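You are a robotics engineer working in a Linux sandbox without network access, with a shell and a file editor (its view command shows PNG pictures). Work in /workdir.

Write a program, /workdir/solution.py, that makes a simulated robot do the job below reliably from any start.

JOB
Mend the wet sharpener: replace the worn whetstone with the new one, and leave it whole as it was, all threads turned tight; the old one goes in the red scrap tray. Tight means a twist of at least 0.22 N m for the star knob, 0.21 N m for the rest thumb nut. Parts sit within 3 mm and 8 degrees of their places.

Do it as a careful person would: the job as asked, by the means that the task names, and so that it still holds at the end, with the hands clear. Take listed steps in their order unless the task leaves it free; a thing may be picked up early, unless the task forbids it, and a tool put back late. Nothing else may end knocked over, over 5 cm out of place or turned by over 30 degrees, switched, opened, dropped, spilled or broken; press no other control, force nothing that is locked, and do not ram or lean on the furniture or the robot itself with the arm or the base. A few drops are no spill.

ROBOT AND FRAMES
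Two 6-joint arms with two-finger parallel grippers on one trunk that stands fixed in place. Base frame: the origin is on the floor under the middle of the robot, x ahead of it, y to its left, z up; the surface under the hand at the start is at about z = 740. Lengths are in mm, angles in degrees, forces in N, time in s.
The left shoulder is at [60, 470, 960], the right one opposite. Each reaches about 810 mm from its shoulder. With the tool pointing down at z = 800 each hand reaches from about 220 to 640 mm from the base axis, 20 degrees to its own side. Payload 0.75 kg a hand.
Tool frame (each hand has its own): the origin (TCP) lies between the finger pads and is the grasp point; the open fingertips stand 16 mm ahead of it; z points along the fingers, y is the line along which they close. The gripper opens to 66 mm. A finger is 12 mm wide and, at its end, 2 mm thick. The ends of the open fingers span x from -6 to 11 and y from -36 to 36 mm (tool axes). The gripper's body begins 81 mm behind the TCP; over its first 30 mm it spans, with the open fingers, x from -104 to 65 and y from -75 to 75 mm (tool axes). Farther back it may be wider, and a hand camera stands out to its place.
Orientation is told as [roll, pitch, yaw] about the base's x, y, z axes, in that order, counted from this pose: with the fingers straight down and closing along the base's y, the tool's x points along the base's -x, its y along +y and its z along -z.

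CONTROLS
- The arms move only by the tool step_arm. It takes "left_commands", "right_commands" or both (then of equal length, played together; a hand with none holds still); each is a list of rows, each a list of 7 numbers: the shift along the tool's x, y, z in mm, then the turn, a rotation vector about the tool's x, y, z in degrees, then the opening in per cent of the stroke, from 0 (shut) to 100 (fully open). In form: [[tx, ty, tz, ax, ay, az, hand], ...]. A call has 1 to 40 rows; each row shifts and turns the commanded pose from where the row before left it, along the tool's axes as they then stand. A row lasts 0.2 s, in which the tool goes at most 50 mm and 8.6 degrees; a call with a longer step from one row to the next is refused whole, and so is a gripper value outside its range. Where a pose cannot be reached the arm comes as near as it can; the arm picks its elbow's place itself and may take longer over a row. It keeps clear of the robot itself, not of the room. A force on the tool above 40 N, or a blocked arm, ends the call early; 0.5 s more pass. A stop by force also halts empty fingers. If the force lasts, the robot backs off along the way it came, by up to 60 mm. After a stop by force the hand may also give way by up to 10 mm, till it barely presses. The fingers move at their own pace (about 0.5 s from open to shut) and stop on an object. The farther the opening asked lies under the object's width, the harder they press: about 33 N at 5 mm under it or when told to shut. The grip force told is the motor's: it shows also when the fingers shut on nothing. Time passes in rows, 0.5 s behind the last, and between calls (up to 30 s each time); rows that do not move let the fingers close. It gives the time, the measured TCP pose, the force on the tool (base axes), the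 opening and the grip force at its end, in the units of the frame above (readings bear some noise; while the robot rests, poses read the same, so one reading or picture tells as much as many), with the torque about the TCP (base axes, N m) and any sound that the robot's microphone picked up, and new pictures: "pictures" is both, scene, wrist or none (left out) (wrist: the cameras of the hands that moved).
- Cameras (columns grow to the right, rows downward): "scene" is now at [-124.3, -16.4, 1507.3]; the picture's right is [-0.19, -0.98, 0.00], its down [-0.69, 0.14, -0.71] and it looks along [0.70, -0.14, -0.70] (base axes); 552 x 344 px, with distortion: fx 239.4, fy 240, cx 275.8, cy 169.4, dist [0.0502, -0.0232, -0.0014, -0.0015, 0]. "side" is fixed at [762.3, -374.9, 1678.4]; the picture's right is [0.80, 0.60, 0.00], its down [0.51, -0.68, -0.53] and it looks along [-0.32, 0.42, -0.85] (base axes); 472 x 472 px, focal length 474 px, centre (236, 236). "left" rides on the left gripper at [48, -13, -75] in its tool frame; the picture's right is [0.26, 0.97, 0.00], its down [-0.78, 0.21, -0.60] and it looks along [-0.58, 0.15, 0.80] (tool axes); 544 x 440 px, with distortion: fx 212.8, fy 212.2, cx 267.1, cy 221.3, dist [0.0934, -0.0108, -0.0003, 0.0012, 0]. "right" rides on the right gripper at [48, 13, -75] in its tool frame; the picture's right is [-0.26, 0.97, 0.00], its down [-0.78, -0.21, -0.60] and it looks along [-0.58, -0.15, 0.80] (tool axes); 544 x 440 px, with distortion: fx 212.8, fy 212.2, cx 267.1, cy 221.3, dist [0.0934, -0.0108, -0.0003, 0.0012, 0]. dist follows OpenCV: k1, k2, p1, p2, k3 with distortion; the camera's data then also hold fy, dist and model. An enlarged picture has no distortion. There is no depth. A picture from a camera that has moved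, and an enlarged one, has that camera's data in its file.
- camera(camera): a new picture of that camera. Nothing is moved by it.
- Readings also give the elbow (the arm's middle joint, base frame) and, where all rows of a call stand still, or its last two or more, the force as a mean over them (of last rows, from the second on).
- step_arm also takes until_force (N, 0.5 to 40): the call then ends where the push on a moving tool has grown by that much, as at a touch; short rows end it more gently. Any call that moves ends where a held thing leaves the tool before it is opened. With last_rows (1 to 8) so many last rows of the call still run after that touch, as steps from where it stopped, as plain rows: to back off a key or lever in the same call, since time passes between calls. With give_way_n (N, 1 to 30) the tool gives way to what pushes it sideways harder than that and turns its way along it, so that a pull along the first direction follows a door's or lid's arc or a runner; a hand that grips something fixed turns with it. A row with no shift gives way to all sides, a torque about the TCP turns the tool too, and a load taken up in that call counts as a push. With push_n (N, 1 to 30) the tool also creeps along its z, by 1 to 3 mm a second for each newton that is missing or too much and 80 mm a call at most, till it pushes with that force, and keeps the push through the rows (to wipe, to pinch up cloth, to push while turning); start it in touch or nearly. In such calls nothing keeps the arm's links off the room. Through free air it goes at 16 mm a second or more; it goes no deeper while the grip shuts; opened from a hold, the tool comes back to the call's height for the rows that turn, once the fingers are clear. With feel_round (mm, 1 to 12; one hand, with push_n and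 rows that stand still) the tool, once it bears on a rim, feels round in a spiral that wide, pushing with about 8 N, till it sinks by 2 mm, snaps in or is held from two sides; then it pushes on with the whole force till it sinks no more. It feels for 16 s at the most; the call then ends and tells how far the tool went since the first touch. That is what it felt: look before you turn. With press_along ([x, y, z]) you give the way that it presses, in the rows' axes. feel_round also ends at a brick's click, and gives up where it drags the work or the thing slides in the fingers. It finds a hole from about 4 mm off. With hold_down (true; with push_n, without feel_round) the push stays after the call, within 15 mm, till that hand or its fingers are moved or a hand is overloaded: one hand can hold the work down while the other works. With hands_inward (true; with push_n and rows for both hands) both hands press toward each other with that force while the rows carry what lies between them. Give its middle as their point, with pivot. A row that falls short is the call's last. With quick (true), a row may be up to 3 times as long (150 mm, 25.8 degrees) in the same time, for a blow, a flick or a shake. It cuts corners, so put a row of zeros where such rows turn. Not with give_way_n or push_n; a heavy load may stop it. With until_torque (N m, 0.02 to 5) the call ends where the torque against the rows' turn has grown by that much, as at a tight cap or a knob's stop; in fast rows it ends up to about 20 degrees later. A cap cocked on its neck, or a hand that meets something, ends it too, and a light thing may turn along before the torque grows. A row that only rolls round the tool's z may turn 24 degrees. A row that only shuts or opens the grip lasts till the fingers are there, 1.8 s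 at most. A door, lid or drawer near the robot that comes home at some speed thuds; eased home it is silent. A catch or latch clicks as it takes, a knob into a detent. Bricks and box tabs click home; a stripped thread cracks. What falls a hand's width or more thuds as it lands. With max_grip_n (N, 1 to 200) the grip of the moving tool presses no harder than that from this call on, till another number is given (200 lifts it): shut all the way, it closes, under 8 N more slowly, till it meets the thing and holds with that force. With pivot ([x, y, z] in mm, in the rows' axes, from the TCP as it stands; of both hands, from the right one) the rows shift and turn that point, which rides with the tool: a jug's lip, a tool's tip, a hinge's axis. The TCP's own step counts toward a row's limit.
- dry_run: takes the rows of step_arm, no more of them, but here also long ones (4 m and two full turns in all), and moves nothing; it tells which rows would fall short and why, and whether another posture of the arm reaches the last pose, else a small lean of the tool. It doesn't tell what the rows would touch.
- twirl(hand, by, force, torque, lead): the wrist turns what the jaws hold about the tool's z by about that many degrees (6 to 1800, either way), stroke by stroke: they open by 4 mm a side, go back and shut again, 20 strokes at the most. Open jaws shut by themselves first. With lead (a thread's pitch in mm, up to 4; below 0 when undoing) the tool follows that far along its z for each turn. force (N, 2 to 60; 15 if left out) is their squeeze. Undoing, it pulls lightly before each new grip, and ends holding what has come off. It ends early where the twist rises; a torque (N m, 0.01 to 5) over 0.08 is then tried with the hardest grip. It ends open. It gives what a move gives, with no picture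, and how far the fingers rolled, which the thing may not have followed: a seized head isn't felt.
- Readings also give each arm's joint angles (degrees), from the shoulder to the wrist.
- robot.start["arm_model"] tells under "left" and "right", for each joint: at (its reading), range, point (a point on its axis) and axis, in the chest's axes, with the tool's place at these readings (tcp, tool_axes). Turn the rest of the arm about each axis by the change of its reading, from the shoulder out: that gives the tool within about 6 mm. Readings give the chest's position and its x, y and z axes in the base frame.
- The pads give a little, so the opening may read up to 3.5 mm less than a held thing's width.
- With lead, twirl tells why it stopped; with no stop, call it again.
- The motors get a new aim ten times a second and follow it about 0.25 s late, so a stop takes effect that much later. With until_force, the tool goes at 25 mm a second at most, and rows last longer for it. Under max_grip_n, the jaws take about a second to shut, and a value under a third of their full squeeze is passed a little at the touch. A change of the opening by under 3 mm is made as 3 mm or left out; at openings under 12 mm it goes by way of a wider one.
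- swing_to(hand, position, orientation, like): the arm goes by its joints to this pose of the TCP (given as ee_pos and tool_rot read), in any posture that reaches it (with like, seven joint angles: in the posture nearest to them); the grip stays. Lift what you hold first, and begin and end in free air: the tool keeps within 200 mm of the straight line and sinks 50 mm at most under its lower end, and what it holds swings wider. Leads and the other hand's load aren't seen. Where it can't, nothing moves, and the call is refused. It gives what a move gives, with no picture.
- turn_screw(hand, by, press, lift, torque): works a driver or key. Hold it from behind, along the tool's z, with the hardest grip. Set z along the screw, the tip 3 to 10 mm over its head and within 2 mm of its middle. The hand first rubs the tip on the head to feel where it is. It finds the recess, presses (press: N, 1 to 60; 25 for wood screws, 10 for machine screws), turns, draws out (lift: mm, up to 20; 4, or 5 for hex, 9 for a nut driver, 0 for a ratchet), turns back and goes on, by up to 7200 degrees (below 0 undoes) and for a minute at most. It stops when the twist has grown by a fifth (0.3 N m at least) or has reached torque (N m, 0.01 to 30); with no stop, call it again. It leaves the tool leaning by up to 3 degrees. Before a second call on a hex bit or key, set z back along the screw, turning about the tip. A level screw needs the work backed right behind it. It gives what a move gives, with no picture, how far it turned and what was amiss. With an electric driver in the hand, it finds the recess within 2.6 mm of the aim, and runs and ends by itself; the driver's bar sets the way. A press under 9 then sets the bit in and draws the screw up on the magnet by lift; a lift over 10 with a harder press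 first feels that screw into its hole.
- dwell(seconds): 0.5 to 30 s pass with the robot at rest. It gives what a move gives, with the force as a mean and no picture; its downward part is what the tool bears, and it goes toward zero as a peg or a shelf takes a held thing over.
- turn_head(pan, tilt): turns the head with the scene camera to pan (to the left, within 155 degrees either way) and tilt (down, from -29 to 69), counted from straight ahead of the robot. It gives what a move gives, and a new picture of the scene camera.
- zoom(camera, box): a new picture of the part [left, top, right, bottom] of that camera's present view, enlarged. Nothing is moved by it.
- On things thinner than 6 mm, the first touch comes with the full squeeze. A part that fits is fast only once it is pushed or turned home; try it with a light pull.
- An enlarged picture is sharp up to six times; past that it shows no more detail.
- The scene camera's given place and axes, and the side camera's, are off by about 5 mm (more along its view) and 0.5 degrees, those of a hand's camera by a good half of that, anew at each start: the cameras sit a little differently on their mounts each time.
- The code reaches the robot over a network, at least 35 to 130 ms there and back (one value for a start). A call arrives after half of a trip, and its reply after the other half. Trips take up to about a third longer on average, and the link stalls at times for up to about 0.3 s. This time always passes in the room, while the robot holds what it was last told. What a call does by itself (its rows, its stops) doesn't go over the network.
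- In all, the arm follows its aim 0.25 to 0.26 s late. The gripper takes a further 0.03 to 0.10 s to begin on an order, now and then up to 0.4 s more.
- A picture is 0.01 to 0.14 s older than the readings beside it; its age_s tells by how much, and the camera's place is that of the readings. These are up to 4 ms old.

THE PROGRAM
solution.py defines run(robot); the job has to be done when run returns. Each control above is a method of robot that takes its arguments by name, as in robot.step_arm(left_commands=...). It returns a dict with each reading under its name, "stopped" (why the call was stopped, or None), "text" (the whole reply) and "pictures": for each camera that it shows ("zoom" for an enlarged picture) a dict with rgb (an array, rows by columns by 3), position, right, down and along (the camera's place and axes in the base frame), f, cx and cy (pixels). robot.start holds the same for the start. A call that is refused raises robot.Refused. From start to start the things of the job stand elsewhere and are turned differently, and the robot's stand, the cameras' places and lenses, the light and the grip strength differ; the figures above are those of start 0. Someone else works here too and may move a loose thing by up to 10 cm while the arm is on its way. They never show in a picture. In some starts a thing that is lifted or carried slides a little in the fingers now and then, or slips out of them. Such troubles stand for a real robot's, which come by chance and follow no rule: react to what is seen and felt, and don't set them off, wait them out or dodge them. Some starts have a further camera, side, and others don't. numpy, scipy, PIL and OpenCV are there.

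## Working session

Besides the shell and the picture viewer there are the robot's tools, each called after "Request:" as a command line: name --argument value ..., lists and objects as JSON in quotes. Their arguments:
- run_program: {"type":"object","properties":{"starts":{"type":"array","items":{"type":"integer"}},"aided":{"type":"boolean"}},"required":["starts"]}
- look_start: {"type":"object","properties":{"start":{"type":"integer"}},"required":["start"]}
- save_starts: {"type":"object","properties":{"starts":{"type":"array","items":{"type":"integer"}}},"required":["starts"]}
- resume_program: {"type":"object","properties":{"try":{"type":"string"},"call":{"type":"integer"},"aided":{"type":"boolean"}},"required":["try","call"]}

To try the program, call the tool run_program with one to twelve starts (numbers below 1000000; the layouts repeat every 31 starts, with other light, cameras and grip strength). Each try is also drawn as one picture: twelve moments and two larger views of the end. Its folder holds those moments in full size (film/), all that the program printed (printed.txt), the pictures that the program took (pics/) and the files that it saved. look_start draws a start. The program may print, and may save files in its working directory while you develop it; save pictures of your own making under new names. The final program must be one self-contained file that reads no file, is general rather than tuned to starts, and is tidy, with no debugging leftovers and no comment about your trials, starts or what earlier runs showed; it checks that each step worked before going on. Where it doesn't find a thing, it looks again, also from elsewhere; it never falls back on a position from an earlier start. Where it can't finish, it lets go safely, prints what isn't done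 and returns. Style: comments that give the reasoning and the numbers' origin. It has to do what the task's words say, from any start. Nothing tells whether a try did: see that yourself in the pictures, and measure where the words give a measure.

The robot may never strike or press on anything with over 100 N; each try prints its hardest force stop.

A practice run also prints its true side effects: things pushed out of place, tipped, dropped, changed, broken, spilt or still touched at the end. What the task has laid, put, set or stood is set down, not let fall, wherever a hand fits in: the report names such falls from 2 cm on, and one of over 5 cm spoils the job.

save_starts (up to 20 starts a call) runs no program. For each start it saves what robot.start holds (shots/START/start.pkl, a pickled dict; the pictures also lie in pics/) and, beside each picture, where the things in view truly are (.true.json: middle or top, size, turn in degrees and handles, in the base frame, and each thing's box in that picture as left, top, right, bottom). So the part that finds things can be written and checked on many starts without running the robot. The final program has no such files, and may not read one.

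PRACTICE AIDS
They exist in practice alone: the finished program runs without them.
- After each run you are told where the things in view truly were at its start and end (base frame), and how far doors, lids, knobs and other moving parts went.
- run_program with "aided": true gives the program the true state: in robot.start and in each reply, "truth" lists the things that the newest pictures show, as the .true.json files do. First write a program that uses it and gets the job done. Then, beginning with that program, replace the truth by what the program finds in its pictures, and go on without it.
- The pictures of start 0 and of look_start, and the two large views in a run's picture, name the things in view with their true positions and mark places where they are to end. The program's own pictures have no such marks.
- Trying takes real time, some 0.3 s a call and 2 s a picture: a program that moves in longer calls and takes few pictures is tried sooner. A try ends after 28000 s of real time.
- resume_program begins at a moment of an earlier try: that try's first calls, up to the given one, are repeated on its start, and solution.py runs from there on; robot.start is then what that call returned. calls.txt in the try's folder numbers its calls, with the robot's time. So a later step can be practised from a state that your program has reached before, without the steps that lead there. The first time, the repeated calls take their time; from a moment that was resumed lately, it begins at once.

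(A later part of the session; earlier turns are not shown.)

```bash
cd /workdir && cat dev/kin.py dev/arm1.py
```

```text
SIDE={'left':1,'right':-1}
def Rx(a):
    c,s=np.cos(np.radians(a)),np.sin(np.radians(a)); return np.array([[1,0,0],[0,c,-s],[0,s,c]])
def Ry(a):
    c,s=np.cos(np.radians(a)),np.sin(np.radians(a)); return np.array([[c,0,s],[0,1,0],[-s,0,c]])
def Rz(a):
    c,s=np.cos(np.radians(a)),np.sin(np.radians(a)); return np.array([[c,-s,0],[s,c,0],[0,0,1]])
CT=Ry(-90)@R0
L1=np.hypot(59.55,300);A1=np.degrees(np.arctan2(59.55,300));L2=300.;L3=199.74
def fk(h,q):
    s=SIDE[h]
    R=Rz(-s*q[0])@Ry(q[1]); p=np.array([60,470*s,960.])+R@[59.55,0,300]
    R=R@Ry(q[2]-90); p=p+R[:,0]*L2
    R=R@Rx(-s*q[3])@Ry(q[4])@Rx(-s*q[5])
    return p+R[:,0]*L3, R@CT
def ik(h,p,R,q6=50):
    s=SIDE[h]
    w=p-R[:,2]*L3-[60,470*s,960]
    q0=-s*np.degrees(np.arctan2(w[1],w[0])); r=np.hypot(w[0],w[1]); d=np.hypot(r,w[2])
    c=(d*d-L1**2-L2**2)/(2*L1*L2)
    bend=np.arccos(np.clip(c,-1,1))
    el=np.arctan2(w[2],r)+np.arctan2(L2*np.sin(bend),L1+L2*np.cos(bend))
    q1=90-np.degrees(el)-A1; q2=np.degrees(bend)+A1
    M=(Rz(-s*q0)@Ry(q1+q2-90)).T@R@CT.T
    q4=np.degrees(np.arccos(np.clip(M[0,0],-1,1)))
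    q3=-s*np.degrees(np.arctan2(M[1,0],-M[2,0]))
    q5=-s*np.degrees(np.arctan2(M[0,1],M[0,2]))
    q5=(q5-q6+180)%360-180+q6
    return np.array([q0,q1,q2,q3,q4,q5])
def qread(r,h): return np.array(r[h+'_joint angles'])[[0,1,3,4,5,6]]
def jac(h,q):
    p,R=fk(h,q); J=[]
    for j in range(6):
        p2,R2=fk(h,q+np.eye(6)[j]*1e-3); J.append(np.r_[p2-p,Rot.from_matrix(R2@R.T).as_rotvec(degrees=True)]/1e-3)
    return np.array(J).T
def torques(r,h,q):
    J=jac(h,q); return np.degrees(J[:3].T@r[h+'_wrist_force'])/1000+J[3:].T@r[h+'_ft_torque']
# ---------------- model
NUT_AT=[(-47,95),(-47,-95)]
def machine_shapes():
    sh=[Block((-100,149.5),(-120,120),(4,76),8,GREEN,'top side'),Round(80,76,91,bore=75.5,tone=BLACK,show='far side foot'),
        Block((83,145),(-31,31),(76,114.6),show='top side crease'),Block((-120,180),(-390,390),(-12,0),tone=DARK,show='top'),Round(5,85,133,show='')]
    for at in NUT_AT: sh+=[Round(11,76,113,at,tone=DARK,show='side'),Round(4,113,136,at,show=''),Mark(2.75,137,BRIGHT,at)]
    return sh
def nut_shapes(): return [Round(13.4,0,16,bore=4.5,tone=BRASS,show='far side'),Mark(4.5,16,DARK)]
def knob_shapes(): return [Round(15,7,21,show=''),Round(9,0,7,show='')]
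def flange_shapes(): return [Round(28.8,0,4,tone=BRIGHT,show='far'),Round(12,4,14,bore=6,show='')]
def rest_shapes(): return [Block((-12.7,12.7),(-109.6,109.6),(0,8),tone=BRIGHT,show='top foot'),Block((-3,3),(-60,60),(8,19.5),show='top crease')]
def feeder_shapes(): return [Block((-25,25),(-25,25),(0,64.2),4,show='top side'),Round(16.5,64.2,72.3,tone=BLUE,show='far side foot'),Block((-69,-25),(-3.5,3.5),(12,32),show='')]
def worn_shapes(): return [Round(64.7,0,20,bore=25,show='top')]+[Mark(r,20,t) for r,t in zip((35.4,38.5,42,47.9,53,56.9),(BRIGHT,DARK)*3)]
def new_shapes(): return [Round(64.7,0,20,bore=25,tone=ORANGE,show='top side foot bore floor')]
def tray_shapes(): return [Block((-93,93),(-93,93),(0,22),3.7,RED,'top')]
def at(x,y,z,yaw=0): return frame(Rz(yaw),(x,y,z))
def finger_shapes(gap):
    sh=[]
    for s in (-1,1):
        V=lambda x,y,z:np.array([x,s*(gap/2+y),z])
        A,B,A1,B1=V(7.9,-.2,15.2),V(-1.5,-.2,15.2),V(7.9,2.85,15.2),V(-1.5,2.85,15.2)
        A2,B2,C,C2=V(21.3,4.3,-31.7),V(-18,4.3,-31.7),V(17.6,22.6,-31.7),V(-18,22.6,-31.7)
        sh.append(Hull([A,B,A1,B1,A2,B2,C,C2],[(A,B),(B,B2),(A1,A1+.6*(C-A1))]))
    return sh
def finger_cover(gap):
    return [Hull([(x,s*(gap/2+y),z) for x,y,z in [(8,-.2,15.2),(-2,-.2,15.2),(8,3,15.2),(-2,3,15.2),(27,3,-45),(27,24,-45),(-25,3,-55),(-25,28,-55),(20,3,-80),(20,28,-80),(-20,3,-80),(-20,28,-80)]]) for s in (-1,1)]
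def fit_body(view,body,others,spread,reaches=(8,4,3),about=(0,0,0)):
    T0=body.T.copy(); H0=np.diag(1/np.square(spread)) if np.ndim(spread)==1 else np.linalg.inv(spread)
    for reach in reaches:
        P,uv,n,tone=outline(view,[body],others,margin=.5)
        if len(P)<6: return 0,0,H0
        a,w=peaks(*contrast(view,uv,n,tone,reach)); piv=apply(body.T,about)
        x,H,hit=settle(sway(view,P,n,piv),a,w,np.geomspace(reach/2,.7,7),H0,-H0@offset(body.T,T0,about))
        body.T=shifted(body.T,x,piv)
    return hit.mean(),hit.sum(),H
def search_shift(view,body,others,grid,blur):
    P,uv,n,tone=outline(view,[body],others,spacing=5)
    S=score(view,gradients(view,blur),view.project(P+grid[:,None]),n,tone)
    body.T=frame(None,grid[S.argmax()])@body.T
    return S.max()
def lattice(*axes): return np.stack(np.meshgrid(*axes,indexing='ij'),-1).reshape(-1,len(axes))
# ---------------- arm
REACH=596
LOG=[]; VERB=0; import time
def say(*a): print(*[np.round(x,2) if isinstance(x,(np.ndarray,float)) else x for x in a],flush=True)
class Arm:
    def __init__(s,job,h):
        s.job,s.h=job,h; s.x=np.zeros(18); s.grip=100; s.held=None; s.known=False
        s.P=np.diag(np.square([1,1,1,2,2,2, 3,3,3,.5,.5,.5, 8,8,8,.3,.3,1.]))
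        r=job.last; s.mount=inv(s.read())@View(r['pictures'][h]).T
    def read(s): return frame(*pose(s.job.last,s.h)[::-1])
    def fk(s,q): return frame(*fk(s.h,q)[::-1])
    def base(s,x): return shifted(s.job.base,x[12:],np.zeros(3))
    def tool(s,x=None):
        x=s.x if x is None else x; q=qread(s.job.last,s.h)
        return s.base(x)@s.fk(q+x[:6])@inv(s.fk(q))@s.read()
    def eye(s,x): return shifted(s.mount,x[6:12],s.mount[:3,3])
    def camera(s,x): return s.tool(x)@s.eye(x)
    def joints(s,T):
        B=inv(s.base(s.x))@T; return ik(s.h,B[:3,3],B[:3,:3])-s.x[:6]
    def shoulder(s): return apply(s.base(s.x),(60,470*SIDE[s.h],960))
    def stretch(s,T): return np.linalg.norm(apply(T,(0,0,-L3))-s.shoulder())
    def gap(s): return s.job.last[s.h+'_finger_gap']
    def slope(s,predict):
        T=predict(s.x); return np.array([offset(predict(s.x+e),T)/.01 for e in .01*np.eye(18)]).T
    def learn(s,predict,T,C):
        x0=s.x.copy()
        for _ in range(2):
            J=s.slope(predict); K=s.P@J.T@np.linalg.inv(J@s.P@J.T+C)
            s.x=x0+K@(offset(T,predict(s.x))+J@(s.x-x0))
        s.P=s.P-K@J@s.P
    def rows(s,path,step=30,ang=6):
        T=s.tool(); A=s.fk(s.joints(T)); rows=[]
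        for G in path:
            B=s.fk(s.joints(G)); rows+=rows_between(A[:3,3],A[:3,:3],B[:3,3],B[:3,:3],s.grip,step,ang); A=B
        return rows
    def send(s,rows,**kw):
        for i in range(0,len(rows),40): r=s.job.do('step_arm',**{s.h+'_commands':rows[i:i+40]},**kw)
        return r
    def go(s,*path,step=30,ang=6,**kw): return s.send(s.rows(path,step,ang),**kw)
    def servo(s,G,side=1.,up=1.5,ang=.8,tries=8,about=(0,0,0)):
        for i in range(tries):
            e=offset(G,s.tool(),about)
            if np.hypot(*e[:2])<side and abs(e[2])<up and np.linalg.norm(e[3:])<ang: break
            r=s.go(G,step=10)
            if VERB: say('     ',e,qread(r,s.h)-s.joints(G),r[s.h+'_wrist_force'],'short' in r['text'])
        e=offset(G,s.tool(),about); say('  servo',i,e); return e
    def jaws(s,gap,**kw):
        s.grip=float(np.clip(gap/.66,0,100)); return s.send([[0]*6+[s.grip]],**kw)
    def see_fingers(s,pic):
        v=View(pic); v.T=s.eye(s.x); f=Body(finger_shapes(s.gap())); g=np.arange(-9,9.1,1.5)
        search_shift(v,f,[],lattice(g,g,g),1.5); v.T=inv(f.T)@v.T; f.T=np.eye(4)
        q,n,H=fit_camera(v,[f],lambda T:[],(3,3,3,.02,.02,.02),(4,3))
        say('  fingers',q,n,offset(v.T,s.mount))
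        # the tips fix the camera's place only together with its aim
        tip=lambda x:frame(None,apply(inv(s.eye(x)),(3,0,0)))
        if q>.5: s.learn(tip,frame(None,apply(inv(v.T),(3,0,0))),np.diag(np.square([.2,.2,.3,1,1,1])))
    def look(s,skip=()):
        job=s.job; pic=s.send([[0]*6+[s.grip]],pictures='wrist')['pictures'][s.h]; v=View(pic)
        if not s.known: s.see_fingers(pic)
        s.P=s.P+np.diag(np.square([.03]*6+[0]*6+[.15]*3+[0]*3))
        v.T=s.camera(s.x); T0=v.T.copy(); cover=finger_cover(s.gap()); E=inv(s.eye(s.x))
        def riders(T): return [Body(cover,T@E)]+([Body(s.held.shapes,T@E@s.inhand)] if s.held else [])
        bodies=[job.machine]+[b for b in job.parts.values() if b is not s.held and b not in skip]
        if not s.known: search_camera(v,bodies,riders,7,1)
        sd=np.array([8,8,8,2,2,2.]) if not s.known else np.array([3,3,3,1,1,1.])
        q,n,H=fit_camera(v,bodies,riders,sd,(8,4,3) if not s.known else (6,3))
        if q>.4: s.learn(s.camera,v.T,np.linalg.inv(H)+np.diag(np.square([.15]*3+[.04]*3))); s.known=True
        say('  look',job.calls,q,n,'innov',offset(v.T,T0),'left',offset(v.T,s.camera(s.x)))
        s.riders=riders(v.T); s.bodies=bodies
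        LOG.append(dict(call=job.calls,h=s.h,pic=pic,T=v.T.copy(),tool=v.T@E,gap=s.gap(),truth=job.last.get('truth'),parts={k:b.T.copy() for k,b in job.parts.items()},held=s.held and s.held.name,inhand=s.held and s.inhand))
        return v
    def lean(s,G,about=(0,0,0),reach=REACH):
        p=apply(G,about); axis=unit(np.cross(EZ,s.shoulder()-p))
        for a in np.arange(0,60,.5):
            T=shifted(G,np.r_[0,0,0,axis*a],p)
            if s.stretch(T)<reach: break
        return T
def down(p,yaw=0,pitch=0): return frame(Rz(yaw)@Ry(-pitch)@R0,p)
def up(T,dz): return frame(None,(0,0,dz))@T
class Job:
    def __init__(s,robot,spindle):
        s.robot=robot; s.last=robot.start; s.calls=0; s.base=inv(at(*spindle))
        s.machine=Body(machine_shapes()); s.parts={}
        for name,sh,T in (('feeder',feeder_shapes(),at(114,0,103)),('nutL',nut_shapes(),at(-47,95,121)),('nutR',nut_shapes(),at(-47,-95,121)),('rest',rest_shapes(),at(-47,0,113)),('knob',knob_shapes(),at(0,0,119)),
                          ('flange',flange_shapes(),at(0,0,105)),('worn',worn_shapes(),at(0,0,85)),('new',new_shapes(),at(85,275,12)),('tray',tray_shapes(),at(70,-275,0))):
            b=s.parts[name]=Body(sh,T); b.home=T.copy(); b.name=name
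        s.arms={h:Arm(s,h) for h in SIDE}
    def do(s,name,**kw):
        r=getattr(s.robot,name)(**kw); s.last={**s.last,**r}; s.calls+=1
        if r['stopped']: say('  STOPPED',s.calls,r['stopped'])
        return r
    def tell(s,h):
        r=s.last; t=[l for l in r["text"].split("\n") if "joints allow" not in l and not l.startswith(('left_','right_','chest','head','time_s','truth'))]
        say('  TEXT',s.calls,' | '.join(t)[:600],'F',r[h+'_wrist_force'],r[h+'_ft_torque'],'gap',r[h+'_finger_gap'],r[h+'_grasp_force'],'tool',offset(s.arms[h].tool(),frame(R0)))
    def truth(s,*names):
        r=s.do('camera',camera='side')
        for t in r['truth']:
            if any(n in t['name'] for n in names) and 'centre' in t: say('  TRUE',t['name'],apply(s.base,t['centre']),t['yaw'],t['tilt'],np.array(t['foot_top_z'])-752)
    def save(s,tag):
        robot,s.robot=s.robot,None
        open(f'/workdir/dev/state_{tag}.pkl','wb').write(pickle.dumps(dict(calls=s.calls,base=s.base,parts={k:b.T for k,b in s.parts.items()},arms={h:dict(x=a.x,P=a.P,grip=a.grip,known=a.known,mount=a.mount,held=a.held and a.held.name,inhand=getattr(a,'inhand',None)) for h,a in s.arms.items()})))
        s.robot=robot; say('SAVED',tag,s.calls); pickle.dump(LOG,open('log.pkl','wb'))
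def load(robot,tag):
    d=pickle.load(open(f'/workdir/dev/state_{tag}.pkl','rb'))
    robot.start.setdefault('pictures',{}); robot.start['pictures']=pickle.load(open('/workdir/shots/0/start.pkl','rb'))['pictures']
    j=Job(robot,(0,0,0)); j.base=d['base']; j.calls=d['calls']
    for k,T in d['parts'].items(): j.parts[k].T=T
    for h,a in d['arms'].items():
        j.arms[h].__dict__.update(a); j.arms[h].held=j.parts.get(a['held'])
    return j
def rolls(by,grip,step=24):
    n=int(np.ceil(abs(by)/step)); return [[0,0,0,0,0,float(by/n),grip]]*n
def still(grip,n=1): return [[0,0,0,0,0,0,grip]]*n
def roll_at(a): return -SIDE[a.h]*qread(a.job.last,a.h)[5]
def see_held(a,v,spread=(2,.5,2,3,.5,1)):
    E=v.T@inv(a.eye(a.x)); b=Body(a.held.shapes,E@a.inhand); A=np.kron(np.eye(2),E[:3,:3])
    q,n,H=fit_body(v,b,a.riders[:1],A@np.diag(np.square(spread))@A.T,(6,3))
    new=inv(E)@b.T; say('  held',q,n,offset(new,a.inhand),'at',offset(b.T,np.eye(4))); a.inhand=new
def circle(a,r,n=8,sink=0):
    R=a.tool()[:3,:3]; t=np.arange(n+1)*2*np.pi/n; P=np.vstack([[0,0,0],np.stack([r*np.cos(t),r*np.sin(t),-sink*t/t[-1]],1),[0,0,-sink]])
    return [[*map(float,R.T@d),0,0,0,a.grip] for d in np.diff(P,axis=0)]
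def approach(a,G,side=1.,height=1.5,tries=4,about=(0,0,0),rise=14,swing=5,step=2.5):
    out=unit((G[:3,3]-a.shoulder())*[1,1,0]); back=rise*EZ+swing*np.cross(EZ,out)
    B=frame(None,back)@G
    a.go(B)
    a.go(G,step=step); errs=[]
    for i in range(tries):
        e=offset(G,a.tool(),about); errs.append(e[:3].round(1))
        if np.hypot(*e[:2])<side and abs(e[2])<height and np.linalg.norm(e[3:])<1.2: break
        A,C=a.fk(a.joints(B)),a.fk(a.joints(G))
        a.send(a.rows([B])+still(a.grip)+rows_between(A[:3,3],A[:3,:3],C[:3,3],C[:3,:3],a.grip,step,6))
    e=offset(G,a.tool(),about); say('  approach',*errs,e); return e
def qrows(a,qs):
    A=a.fk(a.joints(a.tool())); rows=[]
    for q in qs:
        B=a.fk(q); rows+=rows_between(A[:3,3],A[:3,:3],B[:3,3],B[:3,:3],a.grip,48,8.4); A=B
    return rows
def glide(a,A,B,step=30,ang=6):
    qa,qb=a.joints(a.lean(A)),a.joints(a.lean(B))
    n=int(np.ceil(max(np.linalg.norm(B[:3,3]-A[:3,3])/step,np.abs(qb-qa)[3:].max()/ang,1))); qs=[]
    for t in np.arange(1,n+1)/n:
        z=unit(A[:3,2]*(1-t)+B[:3,2]*t); y=unit(np.cross(z,EX))
        q=a.joints(a.lean(frame(np.stack([np.cross(y,z),y,z],1),A[:3,3]*(1-t)+B[:3,3]*t)))
        q[5]=qa[5]*(1-t)+qb[5]*t; qs.append(q)
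    return qs
def travel(a,G,height):
    A=a.tool(); pts=[A,up(A,max(0,height-A[2,3])),up(G,max(0,height-G[2,3])),G]; qs=[]
    for i,(p,q) in enumerate(zip(pts,pts[1:])):
        if np.abs(p-q).max()>1e-6: qs+=glide(a,p,q,30 if i==1 else 20)
    a.send(qrows(a,qs))
def take(a,part,G,gap,lift,height=200):
    a.grip=gap/.66; travel(a,up(G,30),height); a.look()
    approach(a,G,swing=3); a.look(); a.jaws(0); a.job.tell(a.h)
    a.held=part; a.inhand=inv(a.tool())@part.T
    a.go(a.lean(up(G,lift)),step=5); a.job.tell(a.h); v=a.look()
def park(a,T,gap,height=200):
    D=T@inv(a.inhand); travel(a,up(D,22),height); a.look()
    approach(a,up(D,5),2,2,tries=2); e=offset(D,a.tool()); a.go(up(a.tool(),e[2]-2),step=1.5); a.job.tell(a.h)
    p=a.held; p.T=a.tool()@a.inhand; p.T[2,3]=T[2,3]; a.held=None; a.jaws(gap); a.go(up(a.tool(),45),step=10); a.look()
def level(a,p):
    T=a.tool(); e=p-T[:3,3]; return [[*map(float,T[:3,:3].T@np.clip(e,-4,4)),0,0,0,a.grip]]
def unscrew(a,part,G,gap,strokes,span=320):
    a.grip=O=gap/.66; travel(a,up(G,30),200); a.look(); approach(a,G,swing=3); a.look(); p=G[:3,3]
    a.send(level(a,a.tool()[:3,3]+[0,0,3])+rolls(span/2-roll_at(a),O))
    for i in range(strokes):
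        say('  off',p-a.tool()[:3,3]); a.send(level(a,p)+still(0)); r=a.job.last; g=r[a.h+'_finger_gap']
        r=a.send(rolls(-span,0)+still(0)+still(O)+rolls(span,O)); say('  stroke',g)
        if part.name=='knob': a.job.truth('knob')
def wait(a):
    a.grip=100; travel(a,a.base(a.x)@down((260,540*SIDE[a.h],1040)),220)
def rise(a,z,about=(0,0,0),step=4):
    G=a.tool(); G=up(G,z-apply(G,about)[2])
    for i in range(5):
        if apply(a.tool(),about)[2]>z-4: break
        a.go(a.lean(G,about,600),step=step)
    say('  rise',i,offset(G,a.tool(),about),a.job.last[a.h+'_wrist_force'],a.gap())
def take(a,part,G,gap,lift,height=200):
    a.grip=gap/.66; travel(a,up(G,30),height); a.look()
    approach(a,G,swing=3); a.look(); a.jaws(0); a.job.tell(a.h)
    a.held=part; a.inhand=inv(a.tool())@part.T
    rise(a,part.T[2,3]+lift,a.inhand[:3,3]); v=a.look()
def wall(yaw,pitch,side,z=15):
    R=Rz(yaw)@Ry(-pitch)@R0
    return frame(R,side*45*R[:,1]+z*EZ-R@(3,0,11))
```

```bash
cd /workdir && cat dev/base0.py mk.sh sheet.py mont.py; cat dev/t7.py dev/t8.py dev/e11.py dev/e10.py dev/e9.py dev/e8.py; ls runs; cat runs/022_start0/calls.txt | head -20; cat shots/0/pics/000_scene.true.json | head -150
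```

```text
import numpy as np, pickle, os, sys
from scipy.spatial.transform import Rotation as Rot
np.set_printoptions(precision=2, suppress=True, linewidth=200)
R0=np.diag([-1.,1,-1])
def rpy2R(r): return Rot.from_euler('xyz',r,degrees=True).as_matrix()@R0
def R2rpy(R): return Rot.from_matrix(R@R0).as_euler('xyz',degrees=True)
def pose(r,h): return np.array(r[h+'_ee_pos'],float), rpy2R(r[h+'_tool_rot'])
def rows_between(p0,Ra,p1,Rb,g,step=30,ang=6):
    rv=Rot.from_matrix(Ra.T@Rb).as_rotvec(degrees=True)
    n=int(max(1,np.ceil(np.linalg.norm(p1-p0)/step),np.ceil(np.linalg.norm(rv)/ang)))
    rows=[];R=Ra
    for i in range(n):
        rows.append([*(R.T@(p1-p0)/n),*(rv/n),g])
        R=R@Rot.from_rotvec(rv/n,degrees=True).as_matrix()
    return [[float(x) for x in r] for r in rows]
def show(r,h,tag=''):
    print(tag,r['time_s'],r[h+'_ee_pos'],r[h+'_tool_rot'],'F',r[h+'_wrist_force'],r[h+'_ft_torque'],'gap',r[h+'_finger_gap'],r[h+'_grasp_force'],r[h+'_joint angles'],r['stopped'])
#!/bin/bash
cat dev/base0.py dev/kin.py dev/vis0.py dev/vis1.py dev/arm1.py "$@" > solution.py
import sys,pickle,numpy as np
from PIL import Image,ImageDraw
L=pickle.load(open(sys.argv[1],'rb')); want=[int(x) for x in sys.argv[2:]]
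if not want: print([(l['call'],l['held']) for l in L]); sys.exit()
ims=[l for l in L if l['call'] in want]; W=Image.new('RGB',(544*3,440*((len(ims)+2)//3)))
for i,l in enumerate(ims):
    im=Image.fromarray(l['pic']['rgb']); ImageDraw.Draw(im).text((4,4),str(l['call']),fill=(255,255,0)); W.paste(im,(i%3*544,i//3*440))
W.save('v/a.png')
import sys
from PIL import Image, ImageDraw
def mont(files,out,cols=3,scale=1.0):
    ims=[Image.open(f).convert('RGB') for f in files]
    w=max(i.width for i in ims);h=max(i.height for i in ims)
    w=int(w*scale);h=int(h*scale)
    rows=(len(ims)+cols-1)//cols
    M=Image.new('RGB',(w*cols,h*rows))
    for k,i in enumerate(ims):
        i=i.resize((int(i.width*scale),int(i.height*scale)),Image.LANCZOS)
        ImageDraw.Draw(i).text((3,3),files[k][-40:],fill=(255,255,0))
        M.paste(i,((k%cols)*w,(k//cols)*h))
    M.save(out)
if __name__=='__main__':
    mont(sys.argv[4:],sys.argv[1],int(sys.argv[2]),float(sys.argv[3]))
exec(open('solution.py').read().split('def run(')[0]); exec(open('dev/ba.py').read())
from PIL import Image
L={(f,l['call']):l for f in ('019','020') for l in pickle.load(open(f'runs/{f}_start0/log.pkl','rb'))}
def view(l): v=View(l['pic']); v.T=l['T'].copy(); return v
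def rect(l,c,z,half=40,s=5):
    v=view(l); g=np.arange(half,-half,-1/s); X,Y=np.meshgrid(g,g,indexing='ij'); uv=v.project(np.stack([X+c[0],Y+c[1],0*X+z],-1)).astype(np.float32)
    im=cv2.remap(v.rgb,uv[...,0],uv[...,1],cv2.INTER_CUBIC); im=(255*(im/255.)**.6).astype(np.uint8)
    for k in range(-half,half+1,10):
        i=int((half-k)*s)
        if i<len(g): im[i,::6]=(255,0,0); im[::6,i]=(255,0,0)
    return im
T=[(('019',158),(0,0),140),(('019',165),(0,0),140),(('019',191),(0,0),147),(('020',197),(0,0),147),(('020',201),(0,1),176),(('020',212),(50,374),21),
(('020',221),(0,0),119),(('020',225),(-1,3),161),(('019',130),(-47,-95),121),(('019',134),(-47,95),121),(('019',143),(-47,95),150),(('019',155),(-32,210),8)]
W=Image.new('RGB',(1600,1200))
for i,(k,c,z) in enumerate(T): W.paste(Image.fromarray(rect(L[k],c,z)),(i%4*400,i//4*400))
W.save('v/a.png')
exec(open('solution.py').read().split('def run(')[0]); exec(open('dev/ba.py').read())
from PIL import Image
L={(f,l['call']):l for f in ('019','020') for l in pickle.load(open(f'runs/{f}_start0/log.pkl','rb'))}
def view(l): v=View(l['pic']); v.T=l['T'].copy(); return v
class Star(Round):
    def __init__(s,r,a,a2,z0,z1): super().__init__(r-a,z0,z1); s.m,s.a,s.a2=r,a,a2
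    def edges(s,eye,step):
        n=max(20,int(2*np.pi*s.m/step)); t=(np.arange(n)+.5)*2*np.pi/n
        rim=lambda t:(s.m+s.a*np.cos(5*t)+s.a2*np.cos(10*t))[:,None]*np.stack([np.cos(t),np.sin(t),0*t],1)
        P=rim(t); T=unit(rim(t+1e-3)-P); N=np.cross(T,EZ); facing=(N*(eye-P)).sum(1)>0
        return [strip(P+s.z1*EZ,T,N,DARK,~facing),strip(P+s.z0*EZ,T,-EZ,DARK,facing)]
def flange(D): return [Round(D['fr'],0,D['ft'],tone=BRIGHT,show='far foot'),Round(D['hr'],D['ft'],D['hz'],bore=D['hb'],show='top bore')]
D=dict(r=15.8,a=1.7,a2=0,z0=11,z1=21,fr=29,ft=4,hr=12.7,hz=14,hb=6,y0=-18,y1=-18,y2=36,y3=36,y4=36,y5=36,x3=0,w3=0,x4=0,w4=1,z4=155,x5=50,w5=374,fx=0,fy=0,fx2=-1,fy2=3,fz2=146.5)
def knob(D): return [Star(D['r'],D['a'],D['a2'],D['z0'],D['z1'])]
def base(D): return [Body(machine_shapes()),Body(worn_shapes(),at(0,0,85))]
oth=lambda l:(lambda v:[Body(finger_cover(l['gap']),l['tool'])])
def g(k,f): return ([view(L[k])],f,oth(L[k]))
F=lambda D:Body(flange(D),at(D['fx'],D['fy'],105))
G=[g(('019',158),lambda D:base(D)+[F(D),Body(knob(D),at(0,0,119,D['y0']))]),g(('019',165),lambda D:base(D)+[F(D),Body(knob(D),at(0,0,119,D['y0']))]),
 g(('020',194),lambda D:base(D)+[F(D),Body(knob(D),at(0,0,126,D['y2']))]),g(('020',197),lambda D:base(D)+[F(D),Body(knob(D),at(0,0,126,D['y2']))]),
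 g(('020',201),lambda D:base(D)+[F(D),Body(knob(D),at(D['x4'],D['w4'],D['z4'],D['y4']))]),
 g(('020',215),lambda D:base(D)+[F(D)]),g(('020',218),lambda D:base(D)+[F(D)]),g(('020',221),lambda D:base(D)+[F(D)]),
 g(('020',225),lambda D:base(D)+[Body(flange(D),at(D['fx2'],D['fy2'],D['fz2']))])]
D2=bundle(D,list(D),G,reach=4,iters=5)
W=Image.new('RGB',(1500,1500))
for i,g in enumerate(G):
    v=g[0][0]; im=draw(v,g[1](D2),g[2](v),zoom=4); u=(v.project([0,0,135 if i not in(4,8) else 160])*4).astype(int); W.paste(Image.fromarray(im).crop((u[0]-250,u[1]-250,u[0]+250,u[1]+250)),(i%3*500,i//3*500))
W.save('v/a.png')
def run(robot):
    rng=np.random.default_rng(1); r=robot.start; out=[]
    C={h:frame(*pose(r,h)[::-1]) for h in SIDE}
    F=lambda h,q: frame(*fk(h,q)[::-1])
    I=lambda h,T: ik(h,T[:3,3],T[:3,:3])
    def go(G,n,tag,extra=0):
        kw={}
        for h in SIDE:
            q0,q1=I(h,C[h]),G[h]; rows=[]
            for t in list(np.arange(1,n+1)/n)+[1]*extra:
                B=F(h,q0+(q1-q0)*t); D=inv(C[h])@B
                rows.append([*map(float,D[:3,3]),*map(float,Rot.from_matrix(D[:3,:3]).as_rotvec(degrees=True)),100]); C[h]=B
            kw[h+'_commands']=rows
        r=robot.step_arm(**kw)
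        out.append(dict(tag=tag,n=n,C={h:C[h].copy() for h in SIDE},r={k:v for k,v in r.items() if k not in('pictures','truth')}))
        if r['stopped']: print(tag,r['stopped'])
        return r
    for k,(x,y,z,pitch,yaw) in enumerate(((400,160,960,0,0),(300,300,850,0,-40),(520,330,900,25,30))):
        Q={h:I(h,down((x,y*SIDE[h],z),yaw*SIDE[h],pitch)) for h in SIDE}
        go(Q,16,'far')
        A=np.array([1.5,2.5,2.5,4,4,4])
        for i in range(49):
            s=np.sin(2*np.pi*i/24)
            go({h:Q[h]+A*s for h in SIDE},1,'sine%d'%k)
        for i in range(24):
            d={h:rng.uniform(-1,1,6)*A for h in SIDE}
            go({h:Q[h]+d[h] for h in SIDE},int(rng.choice([2,4,8])),'rand%d'%k)
            if i%4==0: go({h:Q[h]+d[h] for h in SIDE},1,'still%d'%k)
    pickle.dump(dict(start={k:v for k,v in robot.start.items() if k not in('pictures','truth')},out=out),open('id.pkl','wb'))
def run(robot):
    tr={t['name']:t for t in robot.start['truth']}
    c=tr['stone flange']['centre']
    j=Job(robot,(c[0],c[1],752)); a=j.arms['left']; P=j.parts
    a.go(down((-60,20,250),0,0)); a.look(); a.go(down((-30,60,200),0,0)); a.look()
    S=P['new']
    for yaw,pitch,side,z in ((-60,0,-1,10),(-60,0,-1,4),(0,30,1,10),(0,45,-1,10)):
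        say('=====',yaw,pitch,side,z)
        G=S.T@wall(yaw,pitch,side,z+5); a.grip=50/.66; travel(a,up(G,30),120)
        v=a.look(skip=[S]); q=fit_body(v,S,a.riders,(6,6,1,.3,.3,.1)); say('stone',q[:2],S.T[:3,3]); S.T=at(*S.T[:2,3],12); j.truth('new')
        G=S.T@wall(yaw,pitch,side,z+5); approach(a,G,swing=3); a.look(); a.jaws(0); j.tell('left'); j.truth('new')
        a.held=S; a.inhand=inv(a.tool())@S.T
        for i in range(5):
            a.go(up(a.tool(),10),step=3); j.tell('left'); j.truth('new')
        v=a.look(); see_held(a,v,(3,3,3,5,5,5))
        a.go(up(a.tool(),30),step=15); j.do('dwell',seconds=3); j.tell('left'); j.truth('new')
        if a.gap()<30: break
        a.go(up(G,8),step=5); j.truth('new'); a.go(up(G,-2),step=2); j.tell('left'); j.truth('new'); a.held=None; a.jaws(50); a.go(up(a.tool(),45),step=10); j.truth('new')
    pickle.dump(LOG,open('log.pkl','wb'))
def run(robot):
    j=load(robot,'knob2'); a=j.arms['left']; b=j.arms['right']; P=j.parts; t=time.time()
    P['new'].T=at(85,284,12); P['rest'].T=at(-32,210,0,90)
    a.send(rolls(-144-50,a.grip)); P['knob'].T=at(0,0,126)
    take(a,P['knob'],down((0,0,148),0),52,25); j.truth('knob'); park(a,at(50,372,0),52); j.truth('knob')
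    travel(a,down((-20,0,185),0),200); a.look(); j.do('zoom',camera='left',box=[200,60,400,220])
    take(a,P['flange'],down((0,0,127),0),42,42); j.truth('flange'); park(a,at(140,360,0),42); j.truth('flange')
    travel(a,a.lean(down((-30,0,185),0,15)),200); a.look(); j.do('zoom',camera='left',box=[170,60,400,240]); wait(a); j.save('stone')
    S=P['worn']; G=S.T@wall(-34,0,-1); say(G[:3,3],b.stretch(G))
    take(b,S,G,46,62); j.truth('worn'); j.save('stone2')
    travel(b,up(at(70,-275,4)@inv(b.inhand),30),190); b.look(); j.truth('worn'); park(b,at(70,-275,4),50,60); j.truth('worn'); wait(b)
    for p,y,pt in (((-20,10,190),0,10),((10,30,170),-50,10),((0,0,170),40,10)):
        travel(a,a.lean(down(p,y,pt)),190); a.look()
    j.save('stone3')
def run(robot):
    j=load(robot,'nut'); a=j.arms['left']; b=j.arms['right']; P=j.parts; t=time.time()
    unscrew(a,P['nutL'],down((-47,95,143),20),45,7); P['nutL'].T=at(-47,95,128); a.send(rolls(-160-45,a.grip))
    take(a,P['nutL'],down((-47,95,149),0),45,22); park(a,at(-95,275,0),45); wait(a)
    b.go(b.lean(down((-70,-120,230),-20))); b.look(); b.go(b.lean(down((-70,-110,210),30))); b.look()
    unscrew(b,P['nutR'],down((-47,-95,143),0),45,7); P['nutR'].T=at(-47,-95,128); b.send(rolls(-160+45,b.grip))
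    take(b,P['nutR'],down((-47,-95,149),0),45,22); park(b,at(-80,-250,0),45); wait(b); j.truth('nut','rest'); j.save('rest')
    take(a,P['rest'],down((-47,5,139.5),-90),24,36); j.truth('rest'); j.do('zoom',camera='side',box=[130,130,290,290])
    park(a,at(-30,205,0,90),24); j.truth('rest'); j.save('knob')
    unscrew(a,P['knob'],down((0,0,141),0),52,8,288); a.look(); j.save('knob2'); say(time.time()-t)
003_start0
004_start0
005_start0
006_start0
006_start4
006_start7
007_start0
008_start0
009_start0
010_start0
011_start0
012_start0
012_start5
013_start0
014_start0
015_start0
016_start0
017_start0
018_start0
019_start0
020_start0
021_start0
022_start0
022_start41
022_start42
1 3.8 s step_arm
2 4.6 s step_arm
3 5.6 s step_arm
4 6.5 s step_arm
5 7.3 s step_arm
6 8.1 s step_arm
7 8.9 s step_arm
8 9.7 s step_arm
9 10.5 s step_arm
10 11.4 s step_arm
11 12.3 s step_arm
12 13.1 s step_arm
13 13.9 s step_arm
14 14.7 s step_arm
15 15.5 s step_arm
16 16.3 s step_arm
17 17.1 s step_arm
18 17.9 s step_arm
19 18.7 s step_arm
20 19.6 s step_arm
{"time_s": 0.0, "things": [{"name": "new whetstone", "centre": [500.0, 325.0, 774.0], "size": [130.0, 130.0, 20.0], "yaw": -90.0, "tilt": 0, "foot_top_z": [764.0, 784.0], "box": [135, 192, 174, 223]}, {"name": "stone flange", "centre": [415.0, 50.0, 864.0], "size": [58.0, 57.0, 14.0], "yaw": -90.0, "tilt": 0, "foot_top_z": [857.0, 871.0], "box": [220, 193, 237, 204]}, {"name": "tool rest", "centre": [368.0, 50.0, 874.0], "size": [220.0, 26.0, 19.0], "yaw": -90.0, "tilt": 0, "foot_top_z": [865.0, 884.0], "box": [192, 200, 262, 218]}, {"name": "drip feeder", "centre": [507.0, 50.0, 891.0], "size": [50.0, 94.0, 73.0], "yaw": -90.0, "tilt": 0, "foot_top_z": [855.0, 928.0], "box": [217, 159, 233, 187]}, {"name": "star knob", "centre": [415.0, 50.0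, 881.0], "size": [35.0, 33.0, 21.0], "yaw": -90.0, "tilt": 0, "foot_top_z": [871.0, 892.0], "box": [221, 188, 233, 199]}, {"name": "rest thumb nut", "centre": [368.0, 145.0, 881.0], "size": [29.0, 29.0, 16.0], "yaw": -90.0, "tilt": 0, "foot_top_z": [873.0, 889.0], "box": [192, 205, 201, 214]}, {"name": "rest thumb nut", "centre": [368.0, -45.0, 881.0], "size": [29.0, 29.0, 16.0], "yaw": -90.0, "tilt": 0, "foot_top_z": [873.0, 889.0], "box": [252, 196, 261, 205]}, {"name": "worn whetstone", "centre": [415.0, 50.0, 847.0], "size": [130.0, 130.0, 20.0], "yaw": -90.0, "tilt": 0, "foot_top_z": [837.0, 857.0], "box": [209, 185, 247, 218]}, {"name": "red scrap tray", "top": [485.0, -225.0, 756.0], "size": [176.0, 176.0], "yaw": 90.0}, {"name": "wet sharpener", "centre": [440.0, 50.0, 820.0], "size": [240.0, 250.0, 137.0], "yaw": -90.0, "tilt": 0, "foot_top_z": [752.0, 889.0], "box": [193, 169, 268, 246]}, {"name": "sharpener board", "centre": [445.0, 50.0, 752.0], "size": [780.0, 300.0, 24.0], "yaw": -90.0, "tilt": 0, "foot_top_z": [740.0, 764.0], "box": [107, 169, 344, 271]}, {"name": "red scrap tray", "centre": [485.0, -225.0, 763.0], "size": [185.0, 185.0, 22.0], "yaw": -90.0, "tilt": 0, "foot_top_z": [752.0, 774.0], "box": [273, 169, 329, 213]}]}
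```

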